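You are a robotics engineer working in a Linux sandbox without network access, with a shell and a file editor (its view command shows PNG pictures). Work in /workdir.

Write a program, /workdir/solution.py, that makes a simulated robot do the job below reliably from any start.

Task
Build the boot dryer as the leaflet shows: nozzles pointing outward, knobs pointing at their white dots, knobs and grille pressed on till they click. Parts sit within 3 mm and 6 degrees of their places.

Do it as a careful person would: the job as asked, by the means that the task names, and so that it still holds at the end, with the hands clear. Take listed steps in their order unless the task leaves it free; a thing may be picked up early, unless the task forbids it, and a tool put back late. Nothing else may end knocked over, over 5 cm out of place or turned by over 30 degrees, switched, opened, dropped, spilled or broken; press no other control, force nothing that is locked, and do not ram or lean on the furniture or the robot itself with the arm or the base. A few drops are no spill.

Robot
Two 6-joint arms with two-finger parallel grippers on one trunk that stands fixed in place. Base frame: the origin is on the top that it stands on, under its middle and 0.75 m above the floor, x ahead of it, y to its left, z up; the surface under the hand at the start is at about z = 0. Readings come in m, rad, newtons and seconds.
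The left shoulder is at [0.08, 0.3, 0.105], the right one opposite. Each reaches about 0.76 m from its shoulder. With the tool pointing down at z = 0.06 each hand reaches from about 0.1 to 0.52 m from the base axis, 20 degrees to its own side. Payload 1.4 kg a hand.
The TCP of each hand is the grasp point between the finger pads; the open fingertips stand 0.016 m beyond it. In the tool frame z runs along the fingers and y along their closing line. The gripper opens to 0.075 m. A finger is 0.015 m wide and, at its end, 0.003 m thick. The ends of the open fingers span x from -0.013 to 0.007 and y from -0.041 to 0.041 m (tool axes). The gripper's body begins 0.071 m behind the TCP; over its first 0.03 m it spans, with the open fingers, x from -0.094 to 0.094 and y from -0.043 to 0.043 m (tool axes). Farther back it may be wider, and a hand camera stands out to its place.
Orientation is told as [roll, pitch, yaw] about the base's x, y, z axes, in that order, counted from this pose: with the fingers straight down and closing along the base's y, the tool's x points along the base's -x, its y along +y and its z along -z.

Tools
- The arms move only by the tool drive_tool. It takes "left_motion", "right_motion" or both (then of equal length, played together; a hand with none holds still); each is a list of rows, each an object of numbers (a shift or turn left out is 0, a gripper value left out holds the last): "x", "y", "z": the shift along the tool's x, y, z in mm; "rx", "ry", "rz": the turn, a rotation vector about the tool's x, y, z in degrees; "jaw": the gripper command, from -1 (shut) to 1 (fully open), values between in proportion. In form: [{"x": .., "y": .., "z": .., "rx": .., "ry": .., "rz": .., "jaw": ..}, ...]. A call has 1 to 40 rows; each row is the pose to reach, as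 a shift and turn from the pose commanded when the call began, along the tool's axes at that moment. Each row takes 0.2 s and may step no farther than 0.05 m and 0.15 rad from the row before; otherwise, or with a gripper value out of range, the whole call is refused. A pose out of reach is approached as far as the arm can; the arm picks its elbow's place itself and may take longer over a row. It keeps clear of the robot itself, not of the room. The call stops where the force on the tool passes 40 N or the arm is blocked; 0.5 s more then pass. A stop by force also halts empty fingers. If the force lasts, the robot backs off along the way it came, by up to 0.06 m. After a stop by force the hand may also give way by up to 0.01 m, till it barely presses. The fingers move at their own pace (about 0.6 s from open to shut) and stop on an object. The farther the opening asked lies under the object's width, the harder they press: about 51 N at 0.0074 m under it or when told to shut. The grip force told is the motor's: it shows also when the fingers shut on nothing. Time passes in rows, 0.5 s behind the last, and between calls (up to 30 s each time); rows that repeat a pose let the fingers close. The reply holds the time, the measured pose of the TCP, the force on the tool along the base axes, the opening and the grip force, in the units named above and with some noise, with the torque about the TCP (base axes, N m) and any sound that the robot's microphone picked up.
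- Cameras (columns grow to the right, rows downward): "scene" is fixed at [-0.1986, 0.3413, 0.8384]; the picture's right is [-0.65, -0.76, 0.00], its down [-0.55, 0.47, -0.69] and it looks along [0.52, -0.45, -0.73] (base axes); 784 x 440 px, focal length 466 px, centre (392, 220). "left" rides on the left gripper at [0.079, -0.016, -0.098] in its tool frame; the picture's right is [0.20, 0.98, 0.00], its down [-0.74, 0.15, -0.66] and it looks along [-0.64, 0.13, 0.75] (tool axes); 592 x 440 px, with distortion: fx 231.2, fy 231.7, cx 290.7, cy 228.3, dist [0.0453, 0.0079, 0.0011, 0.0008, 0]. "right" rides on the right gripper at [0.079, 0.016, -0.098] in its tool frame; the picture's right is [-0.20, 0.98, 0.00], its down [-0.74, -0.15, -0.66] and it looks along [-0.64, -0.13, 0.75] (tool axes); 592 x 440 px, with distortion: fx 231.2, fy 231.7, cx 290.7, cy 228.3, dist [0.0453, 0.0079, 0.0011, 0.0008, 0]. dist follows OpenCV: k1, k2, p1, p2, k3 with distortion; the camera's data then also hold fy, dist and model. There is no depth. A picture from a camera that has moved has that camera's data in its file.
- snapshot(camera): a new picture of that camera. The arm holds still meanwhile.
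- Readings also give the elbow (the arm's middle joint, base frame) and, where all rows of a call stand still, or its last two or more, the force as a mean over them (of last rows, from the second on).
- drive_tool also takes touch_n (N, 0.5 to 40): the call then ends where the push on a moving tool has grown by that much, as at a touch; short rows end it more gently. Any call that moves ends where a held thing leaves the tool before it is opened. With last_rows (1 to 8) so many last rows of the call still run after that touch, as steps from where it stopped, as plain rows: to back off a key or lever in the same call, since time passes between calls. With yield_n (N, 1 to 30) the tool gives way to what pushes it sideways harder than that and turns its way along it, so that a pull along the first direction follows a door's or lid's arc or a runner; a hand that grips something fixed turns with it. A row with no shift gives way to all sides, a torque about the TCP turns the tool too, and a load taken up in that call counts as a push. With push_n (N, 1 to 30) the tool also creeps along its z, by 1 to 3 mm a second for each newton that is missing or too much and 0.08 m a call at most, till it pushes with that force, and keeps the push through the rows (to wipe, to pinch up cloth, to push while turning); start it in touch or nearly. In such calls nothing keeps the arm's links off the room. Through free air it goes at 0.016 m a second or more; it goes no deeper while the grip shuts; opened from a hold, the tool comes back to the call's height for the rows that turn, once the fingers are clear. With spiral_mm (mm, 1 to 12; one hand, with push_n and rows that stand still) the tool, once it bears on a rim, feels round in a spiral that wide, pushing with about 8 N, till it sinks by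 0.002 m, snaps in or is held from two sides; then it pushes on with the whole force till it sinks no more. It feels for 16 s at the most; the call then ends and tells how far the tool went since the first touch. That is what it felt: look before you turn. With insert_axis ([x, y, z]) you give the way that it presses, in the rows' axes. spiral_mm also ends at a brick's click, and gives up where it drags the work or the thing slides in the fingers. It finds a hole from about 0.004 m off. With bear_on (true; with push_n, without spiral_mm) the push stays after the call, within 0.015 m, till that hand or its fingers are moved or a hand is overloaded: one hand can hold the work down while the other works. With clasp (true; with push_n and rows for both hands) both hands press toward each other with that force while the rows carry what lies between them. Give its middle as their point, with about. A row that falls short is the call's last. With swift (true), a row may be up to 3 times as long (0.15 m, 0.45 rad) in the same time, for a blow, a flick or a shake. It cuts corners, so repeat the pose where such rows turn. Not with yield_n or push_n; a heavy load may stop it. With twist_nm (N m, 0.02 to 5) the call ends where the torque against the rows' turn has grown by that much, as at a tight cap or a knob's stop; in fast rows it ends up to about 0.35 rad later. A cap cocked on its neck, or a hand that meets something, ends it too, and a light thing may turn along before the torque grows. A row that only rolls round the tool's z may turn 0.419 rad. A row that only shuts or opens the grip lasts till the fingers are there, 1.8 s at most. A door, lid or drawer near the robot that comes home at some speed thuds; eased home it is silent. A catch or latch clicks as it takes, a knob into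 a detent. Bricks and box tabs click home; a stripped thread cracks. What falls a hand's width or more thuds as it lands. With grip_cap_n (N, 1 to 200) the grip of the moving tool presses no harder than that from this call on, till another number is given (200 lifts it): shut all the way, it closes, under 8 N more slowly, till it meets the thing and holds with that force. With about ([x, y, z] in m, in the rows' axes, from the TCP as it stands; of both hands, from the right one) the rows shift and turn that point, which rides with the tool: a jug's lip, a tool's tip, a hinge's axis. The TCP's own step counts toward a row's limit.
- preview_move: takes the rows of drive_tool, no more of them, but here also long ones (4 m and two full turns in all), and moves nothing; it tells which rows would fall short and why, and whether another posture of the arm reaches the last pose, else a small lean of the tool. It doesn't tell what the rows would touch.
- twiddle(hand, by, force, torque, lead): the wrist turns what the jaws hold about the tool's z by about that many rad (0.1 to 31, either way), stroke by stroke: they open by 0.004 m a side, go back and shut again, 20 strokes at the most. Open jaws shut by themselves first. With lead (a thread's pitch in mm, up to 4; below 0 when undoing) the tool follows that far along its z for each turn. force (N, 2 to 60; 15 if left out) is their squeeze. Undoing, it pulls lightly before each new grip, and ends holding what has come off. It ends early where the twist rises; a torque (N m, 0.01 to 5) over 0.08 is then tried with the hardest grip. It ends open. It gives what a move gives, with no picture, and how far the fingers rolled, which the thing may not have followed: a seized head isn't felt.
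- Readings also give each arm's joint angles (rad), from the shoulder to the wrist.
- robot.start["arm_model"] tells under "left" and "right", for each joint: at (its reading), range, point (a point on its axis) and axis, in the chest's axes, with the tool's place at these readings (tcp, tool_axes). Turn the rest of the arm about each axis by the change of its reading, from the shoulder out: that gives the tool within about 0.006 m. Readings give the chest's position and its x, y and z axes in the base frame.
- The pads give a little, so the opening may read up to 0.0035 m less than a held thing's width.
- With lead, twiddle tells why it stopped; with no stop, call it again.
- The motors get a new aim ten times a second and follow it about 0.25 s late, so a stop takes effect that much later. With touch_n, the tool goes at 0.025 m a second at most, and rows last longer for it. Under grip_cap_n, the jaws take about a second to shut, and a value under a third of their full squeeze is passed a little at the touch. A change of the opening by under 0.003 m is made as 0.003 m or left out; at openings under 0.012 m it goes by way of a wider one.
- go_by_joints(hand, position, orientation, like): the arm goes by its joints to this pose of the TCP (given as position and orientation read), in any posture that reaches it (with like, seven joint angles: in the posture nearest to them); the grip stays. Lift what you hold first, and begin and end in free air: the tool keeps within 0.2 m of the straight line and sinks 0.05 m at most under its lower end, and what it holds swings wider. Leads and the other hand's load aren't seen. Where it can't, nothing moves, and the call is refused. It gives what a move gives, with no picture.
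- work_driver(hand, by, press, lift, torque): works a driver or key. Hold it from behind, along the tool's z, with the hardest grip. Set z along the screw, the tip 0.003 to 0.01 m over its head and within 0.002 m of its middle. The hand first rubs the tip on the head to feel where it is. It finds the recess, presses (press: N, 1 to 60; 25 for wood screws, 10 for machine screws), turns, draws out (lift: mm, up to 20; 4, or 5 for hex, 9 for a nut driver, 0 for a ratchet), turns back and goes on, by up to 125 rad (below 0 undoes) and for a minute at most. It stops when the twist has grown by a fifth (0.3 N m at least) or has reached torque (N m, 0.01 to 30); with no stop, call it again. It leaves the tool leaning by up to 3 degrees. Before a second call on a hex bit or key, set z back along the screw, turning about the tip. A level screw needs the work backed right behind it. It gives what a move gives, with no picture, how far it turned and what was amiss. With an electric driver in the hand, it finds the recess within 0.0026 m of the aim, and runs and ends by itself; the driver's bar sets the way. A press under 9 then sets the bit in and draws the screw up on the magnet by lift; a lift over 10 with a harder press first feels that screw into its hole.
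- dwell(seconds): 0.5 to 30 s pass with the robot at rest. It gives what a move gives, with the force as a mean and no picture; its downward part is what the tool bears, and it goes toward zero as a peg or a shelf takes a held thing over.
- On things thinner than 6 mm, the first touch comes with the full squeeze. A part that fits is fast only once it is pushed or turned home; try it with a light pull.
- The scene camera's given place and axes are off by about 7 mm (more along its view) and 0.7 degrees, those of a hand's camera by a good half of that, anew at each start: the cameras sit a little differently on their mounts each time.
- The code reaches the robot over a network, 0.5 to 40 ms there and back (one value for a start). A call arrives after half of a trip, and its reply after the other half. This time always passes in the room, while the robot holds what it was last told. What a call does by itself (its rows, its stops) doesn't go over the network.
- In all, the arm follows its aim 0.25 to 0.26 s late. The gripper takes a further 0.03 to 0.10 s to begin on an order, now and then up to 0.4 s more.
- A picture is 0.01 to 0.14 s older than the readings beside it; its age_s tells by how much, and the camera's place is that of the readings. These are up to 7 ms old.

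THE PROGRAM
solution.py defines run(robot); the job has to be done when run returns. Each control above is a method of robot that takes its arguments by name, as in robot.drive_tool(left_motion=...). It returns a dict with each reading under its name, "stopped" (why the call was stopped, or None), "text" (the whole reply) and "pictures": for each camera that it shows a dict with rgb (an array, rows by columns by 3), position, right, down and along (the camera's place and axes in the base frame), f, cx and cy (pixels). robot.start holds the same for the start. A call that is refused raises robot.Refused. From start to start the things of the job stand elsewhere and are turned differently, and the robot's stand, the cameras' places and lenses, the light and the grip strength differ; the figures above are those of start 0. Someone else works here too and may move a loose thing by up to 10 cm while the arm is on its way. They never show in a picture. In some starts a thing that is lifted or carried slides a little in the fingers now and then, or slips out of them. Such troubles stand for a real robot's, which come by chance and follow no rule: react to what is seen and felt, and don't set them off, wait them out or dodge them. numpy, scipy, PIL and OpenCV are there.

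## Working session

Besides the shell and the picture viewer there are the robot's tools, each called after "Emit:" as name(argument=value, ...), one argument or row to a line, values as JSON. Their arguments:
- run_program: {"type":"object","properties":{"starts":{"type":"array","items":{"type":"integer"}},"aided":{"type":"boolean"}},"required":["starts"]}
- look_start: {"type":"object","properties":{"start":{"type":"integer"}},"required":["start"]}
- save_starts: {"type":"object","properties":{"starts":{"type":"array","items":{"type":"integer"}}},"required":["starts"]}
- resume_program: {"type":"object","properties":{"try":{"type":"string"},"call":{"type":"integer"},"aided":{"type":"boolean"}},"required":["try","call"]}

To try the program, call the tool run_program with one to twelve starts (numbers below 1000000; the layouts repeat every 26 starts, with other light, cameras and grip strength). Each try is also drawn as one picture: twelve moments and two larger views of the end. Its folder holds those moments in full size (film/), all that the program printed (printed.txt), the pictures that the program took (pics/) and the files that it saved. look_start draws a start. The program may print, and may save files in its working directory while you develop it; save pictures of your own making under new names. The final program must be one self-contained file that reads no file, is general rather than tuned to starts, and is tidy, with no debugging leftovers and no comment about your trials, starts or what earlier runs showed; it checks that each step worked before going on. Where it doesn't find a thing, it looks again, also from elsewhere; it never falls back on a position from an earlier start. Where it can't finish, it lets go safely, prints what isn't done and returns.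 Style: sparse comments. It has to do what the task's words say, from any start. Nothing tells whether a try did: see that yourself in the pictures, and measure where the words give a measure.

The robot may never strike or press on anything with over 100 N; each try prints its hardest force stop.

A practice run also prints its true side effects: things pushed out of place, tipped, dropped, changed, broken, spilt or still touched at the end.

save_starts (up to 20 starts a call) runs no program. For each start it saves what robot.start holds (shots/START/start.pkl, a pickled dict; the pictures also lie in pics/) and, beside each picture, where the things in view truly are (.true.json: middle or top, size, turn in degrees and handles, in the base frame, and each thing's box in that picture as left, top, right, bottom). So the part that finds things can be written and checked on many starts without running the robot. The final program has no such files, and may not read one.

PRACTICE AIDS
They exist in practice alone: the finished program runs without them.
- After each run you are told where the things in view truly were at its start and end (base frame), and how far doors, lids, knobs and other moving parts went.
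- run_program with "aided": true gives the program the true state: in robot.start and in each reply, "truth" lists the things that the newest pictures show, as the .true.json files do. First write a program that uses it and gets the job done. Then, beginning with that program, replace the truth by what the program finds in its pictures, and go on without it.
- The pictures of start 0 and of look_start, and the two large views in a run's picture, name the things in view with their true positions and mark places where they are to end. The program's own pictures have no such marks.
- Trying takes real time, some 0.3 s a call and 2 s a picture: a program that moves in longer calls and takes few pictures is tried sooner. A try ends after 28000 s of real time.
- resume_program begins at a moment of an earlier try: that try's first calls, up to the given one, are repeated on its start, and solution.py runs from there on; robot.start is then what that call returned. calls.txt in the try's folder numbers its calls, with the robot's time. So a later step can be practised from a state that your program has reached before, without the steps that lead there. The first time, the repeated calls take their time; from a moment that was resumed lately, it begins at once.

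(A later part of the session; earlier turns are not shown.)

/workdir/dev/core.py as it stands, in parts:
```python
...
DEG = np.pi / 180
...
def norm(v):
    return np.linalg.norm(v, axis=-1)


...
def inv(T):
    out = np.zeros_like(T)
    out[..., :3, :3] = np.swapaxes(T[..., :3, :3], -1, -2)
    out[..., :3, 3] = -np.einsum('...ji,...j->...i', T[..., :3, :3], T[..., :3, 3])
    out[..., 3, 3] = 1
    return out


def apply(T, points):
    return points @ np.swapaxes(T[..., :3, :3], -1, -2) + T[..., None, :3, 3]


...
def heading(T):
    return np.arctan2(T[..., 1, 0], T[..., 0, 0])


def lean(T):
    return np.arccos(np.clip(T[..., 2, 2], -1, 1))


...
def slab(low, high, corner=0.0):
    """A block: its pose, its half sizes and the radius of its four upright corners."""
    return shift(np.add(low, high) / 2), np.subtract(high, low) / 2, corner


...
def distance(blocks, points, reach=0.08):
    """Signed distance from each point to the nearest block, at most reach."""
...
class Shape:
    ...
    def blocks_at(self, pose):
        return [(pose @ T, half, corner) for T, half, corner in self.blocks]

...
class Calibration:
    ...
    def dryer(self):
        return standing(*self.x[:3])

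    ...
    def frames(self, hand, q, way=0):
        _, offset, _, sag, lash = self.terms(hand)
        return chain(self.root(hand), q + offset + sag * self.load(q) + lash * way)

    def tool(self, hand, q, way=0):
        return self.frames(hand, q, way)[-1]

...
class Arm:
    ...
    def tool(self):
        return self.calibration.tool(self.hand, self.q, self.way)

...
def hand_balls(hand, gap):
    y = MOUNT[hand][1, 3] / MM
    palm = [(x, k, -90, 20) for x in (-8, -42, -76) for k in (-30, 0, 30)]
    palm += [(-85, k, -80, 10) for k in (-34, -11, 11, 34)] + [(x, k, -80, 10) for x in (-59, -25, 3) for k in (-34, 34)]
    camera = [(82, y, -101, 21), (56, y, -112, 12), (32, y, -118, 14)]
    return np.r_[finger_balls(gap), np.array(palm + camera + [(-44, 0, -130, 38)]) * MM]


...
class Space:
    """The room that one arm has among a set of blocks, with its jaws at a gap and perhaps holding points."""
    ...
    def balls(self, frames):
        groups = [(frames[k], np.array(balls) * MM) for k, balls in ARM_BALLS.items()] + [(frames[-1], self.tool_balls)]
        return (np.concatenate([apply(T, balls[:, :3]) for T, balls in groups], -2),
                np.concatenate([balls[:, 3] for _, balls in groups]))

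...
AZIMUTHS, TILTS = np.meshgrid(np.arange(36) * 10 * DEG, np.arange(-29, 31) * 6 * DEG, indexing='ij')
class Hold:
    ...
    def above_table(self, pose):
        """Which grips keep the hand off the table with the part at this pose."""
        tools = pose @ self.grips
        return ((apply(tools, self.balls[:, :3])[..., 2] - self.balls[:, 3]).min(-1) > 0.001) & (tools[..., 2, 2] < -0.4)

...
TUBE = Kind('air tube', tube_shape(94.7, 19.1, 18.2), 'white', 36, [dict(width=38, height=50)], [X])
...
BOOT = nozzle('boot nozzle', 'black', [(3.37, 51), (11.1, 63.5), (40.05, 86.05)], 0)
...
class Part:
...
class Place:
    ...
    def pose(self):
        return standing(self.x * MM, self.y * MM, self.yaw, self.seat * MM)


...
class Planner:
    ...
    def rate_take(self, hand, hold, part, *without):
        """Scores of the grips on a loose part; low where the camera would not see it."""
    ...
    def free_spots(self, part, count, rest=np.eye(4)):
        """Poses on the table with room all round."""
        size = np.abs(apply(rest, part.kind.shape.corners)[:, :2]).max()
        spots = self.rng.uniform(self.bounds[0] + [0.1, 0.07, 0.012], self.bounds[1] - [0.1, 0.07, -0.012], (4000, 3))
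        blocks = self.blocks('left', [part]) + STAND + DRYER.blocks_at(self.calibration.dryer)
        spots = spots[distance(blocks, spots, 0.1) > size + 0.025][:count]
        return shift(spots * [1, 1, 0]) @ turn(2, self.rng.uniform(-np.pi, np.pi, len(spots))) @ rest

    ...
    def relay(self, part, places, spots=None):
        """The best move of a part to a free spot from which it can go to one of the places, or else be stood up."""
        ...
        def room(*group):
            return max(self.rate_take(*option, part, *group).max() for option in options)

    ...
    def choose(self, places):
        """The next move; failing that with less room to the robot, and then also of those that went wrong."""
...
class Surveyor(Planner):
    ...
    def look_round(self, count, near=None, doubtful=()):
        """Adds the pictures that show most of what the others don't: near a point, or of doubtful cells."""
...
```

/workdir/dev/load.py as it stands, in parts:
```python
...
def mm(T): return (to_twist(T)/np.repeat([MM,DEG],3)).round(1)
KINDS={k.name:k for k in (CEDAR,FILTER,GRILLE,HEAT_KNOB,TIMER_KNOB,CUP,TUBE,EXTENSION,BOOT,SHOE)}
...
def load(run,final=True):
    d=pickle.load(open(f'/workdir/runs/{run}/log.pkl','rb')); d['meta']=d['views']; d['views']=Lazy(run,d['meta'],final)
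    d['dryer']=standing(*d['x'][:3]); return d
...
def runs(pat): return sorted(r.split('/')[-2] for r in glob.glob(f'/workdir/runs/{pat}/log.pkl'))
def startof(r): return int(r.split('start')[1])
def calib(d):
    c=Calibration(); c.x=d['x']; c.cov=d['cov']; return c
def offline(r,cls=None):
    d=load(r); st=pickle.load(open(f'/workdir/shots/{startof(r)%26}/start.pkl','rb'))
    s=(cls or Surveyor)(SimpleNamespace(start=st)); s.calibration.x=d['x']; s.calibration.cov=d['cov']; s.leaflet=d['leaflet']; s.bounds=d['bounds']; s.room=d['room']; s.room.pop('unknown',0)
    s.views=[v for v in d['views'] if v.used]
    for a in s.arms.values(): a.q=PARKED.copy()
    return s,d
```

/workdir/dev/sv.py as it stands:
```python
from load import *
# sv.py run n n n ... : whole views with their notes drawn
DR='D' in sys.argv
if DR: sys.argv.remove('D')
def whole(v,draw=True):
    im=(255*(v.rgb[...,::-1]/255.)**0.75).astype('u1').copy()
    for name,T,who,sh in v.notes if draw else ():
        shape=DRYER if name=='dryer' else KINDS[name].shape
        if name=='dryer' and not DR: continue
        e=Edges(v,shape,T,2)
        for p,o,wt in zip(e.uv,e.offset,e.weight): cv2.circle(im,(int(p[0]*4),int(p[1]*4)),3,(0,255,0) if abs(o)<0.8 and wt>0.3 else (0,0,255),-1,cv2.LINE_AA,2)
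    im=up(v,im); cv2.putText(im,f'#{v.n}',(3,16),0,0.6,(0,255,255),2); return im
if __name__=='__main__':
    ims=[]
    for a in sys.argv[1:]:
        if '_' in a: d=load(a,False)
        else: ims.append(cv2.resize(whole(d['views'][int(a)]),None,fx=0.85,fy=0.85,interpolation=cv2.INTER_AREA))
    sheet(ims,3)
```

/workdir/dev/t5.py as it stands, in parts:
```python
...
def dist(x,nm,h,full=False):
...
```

```bash
cd /workdir/dev; grep -v "^    " ../runs/027_start86/debug.txt | grep -A40 "CARRY boot" | head -40 | cut -c1-200; python3 - <<'EOF'
from load import *
d=load('027_start86'); print(d['bounds'],[ (k,(P[:3,3]*1000).round(),round(heading(P)/DEG),round(lean(P)/DEG)) for k,P,pl in d['parts'] if not pl]); print(d['room']['walls'][0][0][:3,3]+d['room']['walls'][0][1])
d=load('027_start78'); print(d['bounds'],[ (k,(P[:3,3]*1000).round(),round(heading(P)/DEG),round(lean(P)/DEG)) for k,P,pl in d['parts'] if not pl])
EOF
python3 sv.py 027_start86 272 273 027_start78 246 247 256 257
```

```text
1046s CARRY boot nozzle right place from [384. 157.] to [ 68. -85.] yaw -60 tilt 42 w 38 score 76 keep 17 wall 1168
!! 1072:held boot nozzle #134 True [-16.9  -3.3   1.4  -7.7  44.5   0.9]
!! 1101:off boot z-1 a40
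1101s CARRY boot nozzle right reseat from [ 377. -285.] to [ 68. -85.] yaw -90 tilt 66 w 38 score 259 keep 17 wall 1251
!! 1119:held boot nozzle #140 True [ 5.2  4.2  1.6  1.5 -2.4  0.4]
1129s CARRY boot nozzle right relay from [ 359. -717.] to [ 327. -653.] yaw 13 tilt -48 w 38 score 24 keep 17 wall 1335
!! 1151:F ot get round the boot nozzle@g
1151s CARRY boot nozzle right relay from [ 352. -719.] to [ 293. -639.] yaw 21 tilt -48 w 38 score 9 keep 17 wall 1360
!! 1156:F the arm was held up@approach
1156s CARRY boot nozzle right relay from [ 352. -719.] to [ 372. -660.] yaw 17 tilt -48 w 38 score 9 keep 17 wall 1367
!! 1174:F ot get round the boot nozzle@g
1174s CARRY boot nozzle right relay from [ 344. -719.] to [ 406. -643.] yaw 19 tilt -48 w 38 score 26 keep 17 wall 1385
!! 1178:replan boot nozzle
1178s CARRY boot nozzle right relay from [ 341. -718.] to [ 386. -601.] yaw 32 tilt -48 w 38 score 9 keep 17 wall 1392
!! 1193:F ot get round the boot nozzle@g
1193s CARRY boot nozzle right relay from [ 340. -718.] to [ 357. -599.] yaw 26 tilt -48 w 38 score 9 keep 17 wall 1407
!! 1210:F ot get round the boot nozzle@g
1210s CARRY boot nozzle right relay from [ 340. -718.] to [ 283. -625.] yaw 10 tilt -48 w 38 score 9 keep 17 wall 1422
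!! 1227:F ot get round the boot nozzle@g
1227s CARRY boot nozzle right relay from [ 340. -718.] to [  96. -652.] yaw 3 tilt -48 w 38 score 9 keep 17 wall 1439
!! 1244:F ot get round the boot nozzle@g
1244s CARRY boot nozzle right relay from [ 339. -718.] to [ 331. -645.] yaw 19 tilt -48 w 38 score 9 keep 17 wall 1456
!! 1261:F ot get round the boot nozzle@g
1261s CARRY boot nozzle right relay from [ 339. -718.] to [ 382. -589.] yaw 36 tilt -48 w 38 score 9 keep 17 wall 1473
!! 1278:F ot get round the boot nozzle@g
1278s CARRY boot nozzle right relay from [ 337. -719.] to [ 303. -634.] yaw 20 tilt -48 w 38 score 9 keep 17 wall 1488
!! 1297:F ot get round the boot nozzle@g
1297s CARRY boot nozzle right relay from [ 335. -720.] to [ 255. -622.] yaw 7 tilt -48 w 38 score 9 keep 17 wall 1508
!! 1314:F ot get round the boot nozzle@g
1314s CARRY boot nozzle right relay from [ 334. -720.] to [ 104. -619.] yaw 7 tilt -48 w 38 score 8 keep 17 wall 1521
!! 1331:F ot get round the boot nozzle@g
1331s CARRY boot nozzle right relay from [ 333. -720.] to [ 112. -617.] yaw -9 tilt -48 w 38 score 8 keep 17 wall 1537
!! 1348:F ot get round the boot nozzle@g
1348s CARRY boot nozzle right relay from [ 332. -720.] to [ 232. -662.] yaw 7 tilt -48 w 38 score 9 keep 17 wall 1551
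!! 1365:F ot get round the boot nozzle@g
1365s CARRY boot nozzle right relay from [ 333. -720.] to [ 238. -610.] yaw 0 tilt -48 w 38 score 8 keep 17 wall 1567
!! 1382:F ot get round the boot nozzle@g
1382s CARRY boot nozzle right relay from [ 332. -720.] to [ 286. -644.] yaw 21 tilt -48 w 38 score 8 keep 17 wall 1585
!! 1399:F ot get round the boot nozzle@g
1399s CARRY boot nozzle right relay from [ 332. -720.] to [ 335. -593.] yaw 16 tilt -48 w 38 score 8 keep 17 wall 1600
[[-0.1 -0.8  0. ]
 [ 0.7  0.4  0. ]] [('shoe nozzle', array([439.,  48.,   1.]), -5, 0), ('shoe nozzle', array([ 339., -442.,    1.]), -165, 0), ('boot nozzle', array([ 328., -722.,   -1.]), 32, 1)]
[ 2.  -0.8  1. ]
[[-0.1 -0.8  0. ]
 [ 0.7  0.4  0. ]] [('shoe nozzle', array([419., -23.,   1.]), 80, 0), ('shoe nozzle', array([ 494., -500.,    0.]), 174, 0), ('boot nozzle', array([ 367., -738.,   -0.]), 61, 0)]
```

View /workdir/v/a.png

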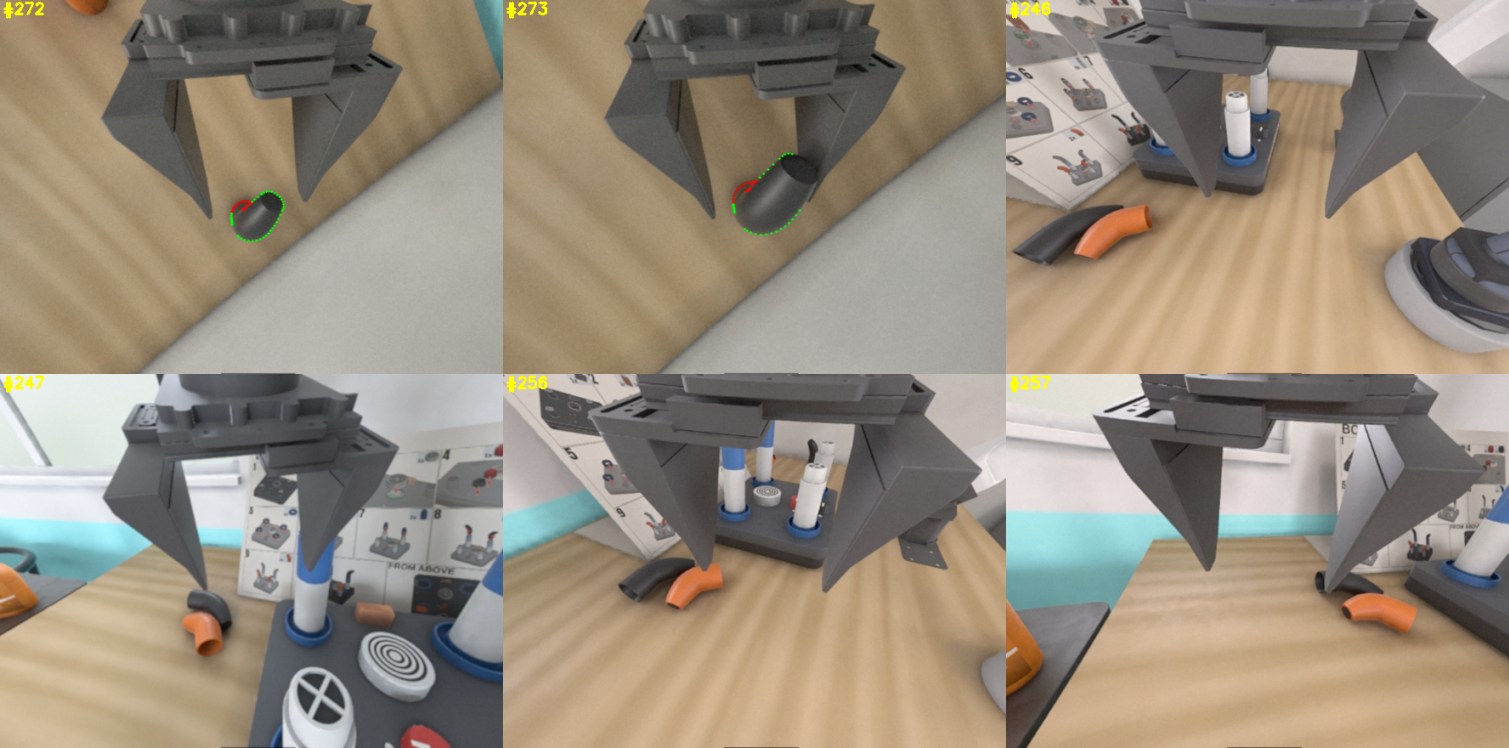

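```bash
cd /workdir/dev; python3 - <<'EOF'
from load import *
d=load('027_start86'); c=calib(d); P=[P for k,P,pl in d['parts'] if not pl and k=='boot nozzle'][0]
for m in d['moves']:
    if 1869<m['t']<1877:
        b=hand_balls('right',m['gap']); ce=apply(m['tool'],b[:,:3]); dist=distance(BOOT.shape.blocks_at(P),ce)-b[:,3]; h=ce[:,2]-b[:,3]; w=distance(d['room']['walls'],ce)-b[:,3]
        sp=Space(c,'right',[],m['gap']); ce2,ra=sp.balls(c.frames('right',m['q'])); w2=distance(d['room']['walls'],ce2)-ra
        print(m['t'],'part %.1f'%(dist.min()*1000),b[dist.argmin()]*1000,'table %.1f'%(h.min()*1000),b[h.argmin()]*1000,'wall %.1f'%(w2.min()*1000),w2.argmin(),m['F'],m['M'])
print(mm(inv(m['tool'])@P)); print(np.array2string(d['bounds'],precision=3))
m=[m for m in d['moves'] if 1876<m['t']<1877][0]; print(apply(inv(m['tool'])@P,BOOT.shape.sweeps[0][::3])*1000, np.array2string(m['tool'],precision=2))
print(d['x'][39:].reshape(5,6)*1000)
EOF
ls ../runs/027_start86/film | head -20; cat ../runs/027_start86/printed.txt | head
```

```text
1869.8 part 1.5 [  2.  -37.9 -14.    6. ] table 38.7 [-85.  34. -80.  10.] wall 26.0 7 [0.0, 0.0, 1.9] [0.0, 0.02, -0.06]
1871.4 part 4.6 [ -1.1 -42.6 -46.   10.7] table 20.9 [-85.  34. -80.  10.] wall 26.0 7 [0.7, 0.8, 1.1] [-0.06, 0.03, -0.04]
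1872.3 part 5.7 [ -1.1 -42.6 -46.   10.7] table 18.1 [-85.  34. -80.  10.] wall 26.0 7 [0.3, 0.5, 1.0] [0.0, 0.02, -0.06]
1873.6 part 6.5 [ -1.1 -42.6 -46.   10.7] table 13.4 [-85.  34. -80.  10.] wall 26.0 7 [1.2, 2.2, 3.7] [0.39, 0.01, -0.13]
1874.5 part 7.5 [ -1.1 -42.6 -46.   10.7] table 12.5 [-85.  34. -80.  10.] wall 26.0 7 [2.5, 2.6, 11.8] [1.48, -0.04, -0.21]
1875.5 part 7.5 [ -1.1 -42.6 -46.   10.7] table 12.4 [-85.  34. -80.  10.] wall 26.0 7 [2.4, 2.8, 10.9] [1.48, -0.04, -0.22]
1876.4 part 7.5 [ -1.1 -42.6 -46.   10.7] table 12.3 [-85.  34. -80.  10.] wall 26.0 7 [3.6, 2.8, 12.7] [1.62, -0.03, -0.2]
[ 185.6 -419.7  241.8  -36.4 -123.6   15.7]
[[-0.1   -0.79   0.   ]
 [ 0.705  0.38   0.   ]]
[[-20.9   1.1  28.7]
 [-11.9   1.1  20.7]
 [ -3.    1.2  12.7]
 [  4.4   0.7   5. ]
 [  9.4  -0.6  -2.5]
 [ 13.2  -2.6 -10.6]
 [ 16.   -5.6 -20. ]
 [ 17.8  -9.8 -31.3]
 [ 18.7 -15.5 -45.1]] [[-0.31 -0.88 -0.35  0.33]
 [-0.57  0.47 -0.67 -0.72]
 [ 0.76 -0.01 -0.65  0.04]
 [ 0.    0.    0.    1.  ]]
[[10.6 -1.6 -4.6  1.  -9.2  0.5]
 [ 8.5  3.2 -7.2 51.5 16.2 11.4]
 [-1.5  0.8 -3.3  4.1  5.1  0.1]
 [ 0.   0.4 -0.1  5.3 -4.8  0. ]
 [-2.6 -1.  -0.2 -0.8 -0.8 -1. ]]
00_0s.png
01_240s.png
02_695s.png
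03_1174s.png
04_1297s.png
05_1432s.png
06_1584s.png
07_1653s.png
08_1718s.png
09_1791s.png
10_1862s.png
11_1920s.png
Stopped because no boot nozzle is to be had
Not properly fitted: boot nozzle, shoe nozzle, shoe nozzle
281 pics 2089 s; 71 events: 173:jam ceda|232:jam filt|248:jam filt|258:jam filt|266:jam filt|281:jam filt|295:jam filt|308:jam filt|322:jam filt|338:jam filt|352:jam filt|364:jam filt|435:unseen heat knob in approach #51|435:lose heat knob in approach|438:replan heat knob|543:jam time|55
yaws [0.0, 1.4, -0.2]
```

```bash
cd /workdir/dev; grep -n -A8 "^def nozzle\|^BOOT" /tmp/src_backup_ctx7/60_parts.py | cut -c1-200; grep -h "CARRY boot\|CARRY shoe" ../runs/020*/debug.txt ../runs/019*/debug.txt | awk '{print}' | grep -- "-[67][0-9][0-9]\.\]" | cut -c1-140; python3 - <<'EOF'
from load import *
import collections
seen={}
for r in runs('0[12]*'):
    f=f'/workdir/runs/{r}/debug.txt'
    import re,os
    if not os.path.exists(f): continue
    t=open(f).read(); m=[l for l in t.split('\n') if 'detect: missing []' in l]
    if m: seen.setdefault(startof(r)%26,[]).append(r)
print(sorted(seen))
EOF
```

```text
57:BOOT_SHAPE = nozzle_shape([(3.37, 51), (11.1, 63.5), (40.05, 86.05)], 0)
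58-SHOE_SHAPE = nozzle_shape([(3.53, 45.2), (9.3, 53.4), (34.4, 69.7)], 8.8)
59-
60-CEDAR = Kind('cedar block', cedar_shape(), 'brown', 2, (40, 38, 90, 30), (14, 38, 0, 0, 0, True))
61-FILTER = Kind('filter', filter_shape(), 'green', 2, (6, 19.9, 0, 0), (47.6, 8))
62-GRILLE = Kind('grille', grille_shape(), 'white', 36, (59.6, 12), clicks=True)
63-HEAT_KNOB = Kind('heat knob', knob_shape(14.3, 13.2, 12.8), 'red', 1, (28.8, 10), clicks=True)
64-TIMER_KNOB = Kind('timer knob', knob_shape(16.9, 16.1, 15.3), 'black', 1, (34, 10), clicks=True)
65-CUP = Kind('drip cup', cup_shape(), 'blue', 36, (60, 8))
--
68:BOOT = Kind('boot nozzle', BOOT_SHAPE, 'black', 1, (37.5, 20), (36, 40, 0, 40, 2), swivels=True)
69-SHOE = Kind('shoe nozzle', SHOE_SHAPE, 'orange', 1, (37.5, 22), (37.5, 12), swivels=True)
70-
71-
72-@dataclass(eq=False)
73-class Part:
74-    kind: Kind
75-    pose: np.ndarray
76-    place: 'Place' = None
1079s CARRY boot nozzle right place from [ 373. -738.] to [ 68. -85.] yaw -130 tilt 54 w 36 score 74 keep 17 wall 1062
913s CARRY boot nozzle right place from [ 351. -717.] to [68. 85.] yaw 90 tilt 60 w 36 score 56 keep 17 wall 937
778s CARRY boot nozzle right place from [ 361. -647.] to [ 68. -85.] yaw -20 tilt 30 w 36 score 74 keep 17 wall 788
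943s CARRY boot nozzle right place from [ 295. -600.] to [68. 85.] yaw 90 tilt 42 w 38 score 81 keep 17 wall 896
159s CARRY boot nozzle right relay from [ 358. -592.] to [ 219. -609.] yaw 39 tilt 6 w 38 score 45 keep 17 wall 179
1144s CARRY boot nozzle right place from [ 215. -609.] to [68. 85.] yaw 90 tilt 48 w 38 score 80 keep 17 wall 1105
[0, 1, 2, 3, 5, 8, 9, 10, 11, 12, 13, 15, 17, 18]
```

```bash
cd /workdir/dev; cat >> load.py <<'EOF'
def restore(r,parts=None):
    s,d=offline(r,Builder); s.parts=[]
    for name,P,placed in parts or d['parts']:
        part=Part(KINDS[name],P); s.parts.append(part)
        if placed:
            pl=min((p for st in s.steps for p in st if p.kind is part.kind),key=lambda p:norm((s.calibration.dryer@p.pose()-P)[:3,3])); part.place=pl; pl.part=part; pl.done=True
    return s,d
def todo(s): return next(filter(None,([p for p in st if not p.done] for st in s.steps)),None)
def tell(s,m): return m and f"{m.part.kind.name} {m.hand} {'reseat' if m.part.place else 'place' if m.place else 'relay'} to {(m.target[:2,3]*1000).round()} tilt {np.sign(-m.grip[2,0])*(180-lean(m.grip)/DEG):.0f} hold {m.part.kind.holds.index(m.hold)} score {m.score*1000:.0f} keep {s.keep_off*1000:.0f}"
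EOF
python3 - <<'EOF'
from load import *
s,d=restore('027_start91')
for p in s.parts:
    if not p.place: print(p.kind.name,(p.pose[:3,3]*1000).round(),round(lean(p.pose)/DEG),(apply(p.pose,p.kind.shape.middle[None])[0]*1000).round())
p=[p for p in s.parts if p.kind is TUBE and not p.place][0]
print([s.rate_take(h,TUBE.holds[0],p).max()*1000 for h in s.arms],[s.rate_take(h,TUBE.holds[0],p,*s.parts).max()*1000 for h in s.arms]); print(p.pose[:3,2], s.calibration.dryer[:2,3])
print(tell(s,s.choose(todo(s))))
EOF
python3 sv.py 027_start91 111 112 119 121 122; grep -A25 "CARRY timer" ../runs/027_start91/debug.txt | grep -v "settle" | cut -c1-200 | head -50
```

```text
shoe nozzle [457.  60.  -1.] 0 [468.  63.  39.]
extension [154. 234.   1.] 0 [154. 234.  36.]
shoe nozzle [ 436. -502.   -0.] 0 [ 425. -505.   39.]
boot nozzle [492. 148.   1.] 0 [478. 148.  48.]
boot nozzle [ 301. -626.   -1.] 0 [ 306. -613.   47.]
extension [ 633. -578.    1.] 0 [ 633. -578.   37.]
air tube [ 376. -415.   23.] 93 [ 419. -433.   20.]
[np.float64(-1000.0), np.float64(6.134343454116807)] [np.float64(-1000.0), np.float64(26.000000000000004)]
[ 0.9 -0.4 -0.1] [ 0.3 -0.2]
None
299s CARRY timer knob right place from [ 132. -442.] to [-92.   0.] yaw 90 tilt -12 w 34 score 79 keep 17 wall 260
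    measure 49 approach timer knob [ 1.2 -0.6  0.4 -0.   0.   5.9] 0.81 61
    measure 50 approach timer knob [-0.2  0.2 -0.7 -0.  -0.   1.8] 0.8 60
    grasp gap -1.2 force 57.4
    held 51 True [ 0.2  0.5 -1.  -0.8  0.   0.8] 0.86 38
    held 52 True [-0.  -0.1  0.1 -0.1 -0.   0.1] 0.78 38
    sight 52 right True [ 1.1 -0.7  0.5 -0.2 -0.1 -0.1] 0.71 205
    enter True miss [ 0.1 -0.6 -0.7]
!! 336:GUARD g
      text ["right hand out of reach, approached as far as the arm can: row 10 (row 10: the arm would meet the robot's body; short by 0.004 m and 0.017 rad)"]
      press 15 [-4.2  1.2 -3.8] z 45.6 F [0.4, 0.2, 12.7] False
!! 338:GUARD g
      text ["right hand out of reach, approached as far as the arm can: row 2 (row 2: the arm would meet the robot's body; short by 0.005 m and 0.017 rad)"]
      press 25 [ 0.  -0.  -0.1] z 45.5 F [0.9, -0.9, 12.4] False
!! 340:GUARD g
      text ["right hand out of reach, approached as far as the arm can: row 2 (row 2: the arm would meet the robot's body; short by 0.005 m and 0.017 rad)"]
      press 34 [0. 0. 0.] z 45.5 F [0.6, -1.4, 12.8] False
    home False miss [ 5.1 -1.1  4.3]
!! 341:nothome time
!! 342:GUARD line_to
      text ["right hand out of reach, approached as far as the arm can: row 2 (row 2: the arm would meet the robot's body; short by 0.005 m and 0.017 rad)"]
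    held 53 True [ 0.   0.4  0.6 -0.  -0.   0.1] 0.74 38
--
421s CARRY timer knob right place from [ 132. -442.] to [-92.   0.] yaw 90 tilt 12 w 34 score 79 keep 17 wall 392
    measure 59 approach timer knob [-0.8 -0.3 -0.1  0.   0.  -0.2] 0.85 61
    measure 60 approach timer knob [ 0.2  0.8  0.8 -0.   0.   0.2] 0.84 61
    grasp gap -2.1 force 57.0
    held 61 True [ 0.6  0.8  0.8 -0.4  0.1  0.2] 0.84 43
    held 62 True [-0.2 -0.3  0.3 -0.1  0.   0.4] 0.75 42
    sight 62 right True [-0.9  0.6 -0.1  0.1  0.1  0.2] 0.74 152
      press 8 [-0.2 -0.  -0. ] z 57.1 F [0.1, 0.4, 11.1] False
    enter False miss [  0.7   0.6 -10.1]
!! 463:jam time
    held 63 True [-0.  -0.1  0.3  0.  -0.  -0.1] 0.75 43
    sight 63 right True [-0.6  0.6  0.   0.1  0.1  0.2] 0.74 151
    enter True miss [ 0.8  0.1 -1.3]
      press 15 [-1.   0.5 -1. ] z 50.2 F [-0.4, 0.4, 16.1] False
      text ['heard: snap']
      press 25 [-0.7  0.2 -1.3] z 48.9 F [-1.7, -0.6, 24.1] True
    home True miss [ 2.4 -0.3  0.9]
    sight 64 right True [-1.2 -0.6 -0.4 -0.1  0.2  0.2] 0.73 161
    measure 64 inspect timer knob [-1.1  0.4  0.6 -0.  -0.  -0.2] 0.71 61
    inspect timer knob [-1.1  0.4  0.6 -0.  -0.  -0.2] sound True
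```

View /workdir/v/a.png

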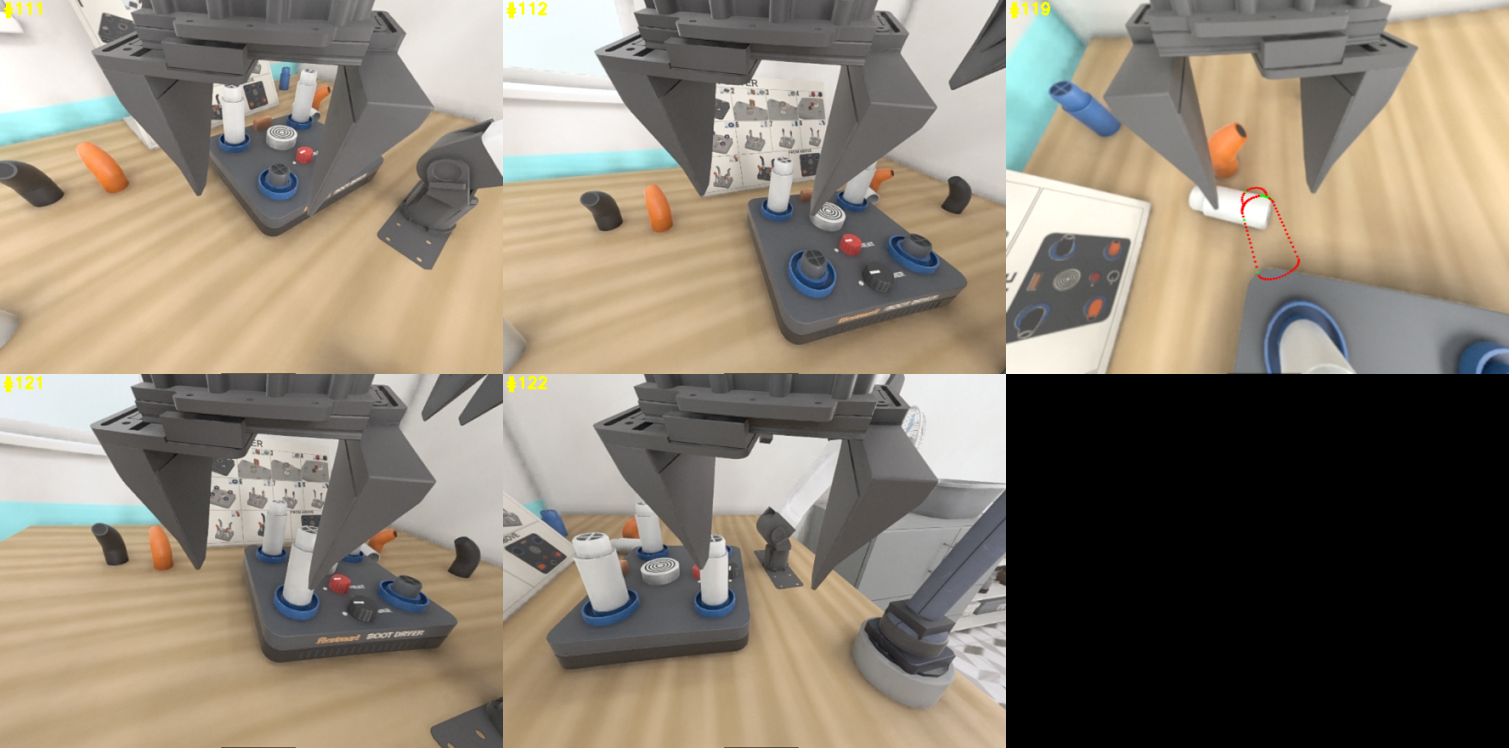

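```bash
cd /workdir/dev; python3 - <<'EOF'
from load import *
s,d=restore('027_start91')
p=[p for p in s.parts if p.kind is TUBE and not p.place][0]; hold=TUBE.holds[0]
for s.keep_off in (0.017,0.005):
    t=s.rate_take('right',hold,p); ok=t>0.002; print(list(zip((AZIMUTHS[ok]/DEG).round().tolist(),(TILTS[ok]/DEG).round().tolist(),(t[ok]*1000).round().tolist())))
rest=TUBE.rest(p.pose); print(rest[2,:3],p.pose[2,:3])
spots=s.free_spots(p,600,rest); print(len(spots),hold.above_table(spots[0])[ok])
print(tell(s,s.relay(p,[],spots)))
# views
s.latest={'left':d['views'][112],'right':d['views'][110]}; print(d['meta'][110]['camera'])
s.room['unknown'] = [slab([-1, -1, 0], [1, 1, 0.1])]
s.go=lambda arm,q,*a: print(arm.hand,(s.calibration.tool(arm.hand,q)[:3,3]*1000).round()); s.look=lambda h:None; s.make_way=lambda a:None
L=s.lookouts
def lo(arm,*a): r=L(arm,*a); print('lookouts',arm.hand,len(r)); return r
s.lookouts=lo; s.views=[]
s.look_round(2,np.array([0.326,-0.346,0]))
EOF
```

```text
[(320.0, 90.0, 3.0), (320.0, 96.0, 5.0), (320.0, 102.0, 5.0), (320.0, 108.0, 3.0), (320.0, 114.0, 6.0), (320.0, 120.0, 4.0), (330.0, 108.0, 3.0), (330.0, 114.0, 4.0), (330.0, 120.0, 6.0)]
[(320.0, 90.0, 3.0), (320.0, 96.0, 5.0), (320.0, 102.0, 5.0), (320.0, 108.0, 3.0), (320.0, 114.0, 6.0), (320.0, 120.0, 4.0), (330.0, 108.0, 3.0), (330.0, 114.0, 4.0), (330.0, 120.0, 6.0)]
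[-1.  0.  0.] [-0.9  0.4 -0.1]
600 [False False False False False False False False False]
None
scene
lookouts left 124
lookouts right 191
right [ 214. -470.  147.]
right [ 284. -402.  153.]
```

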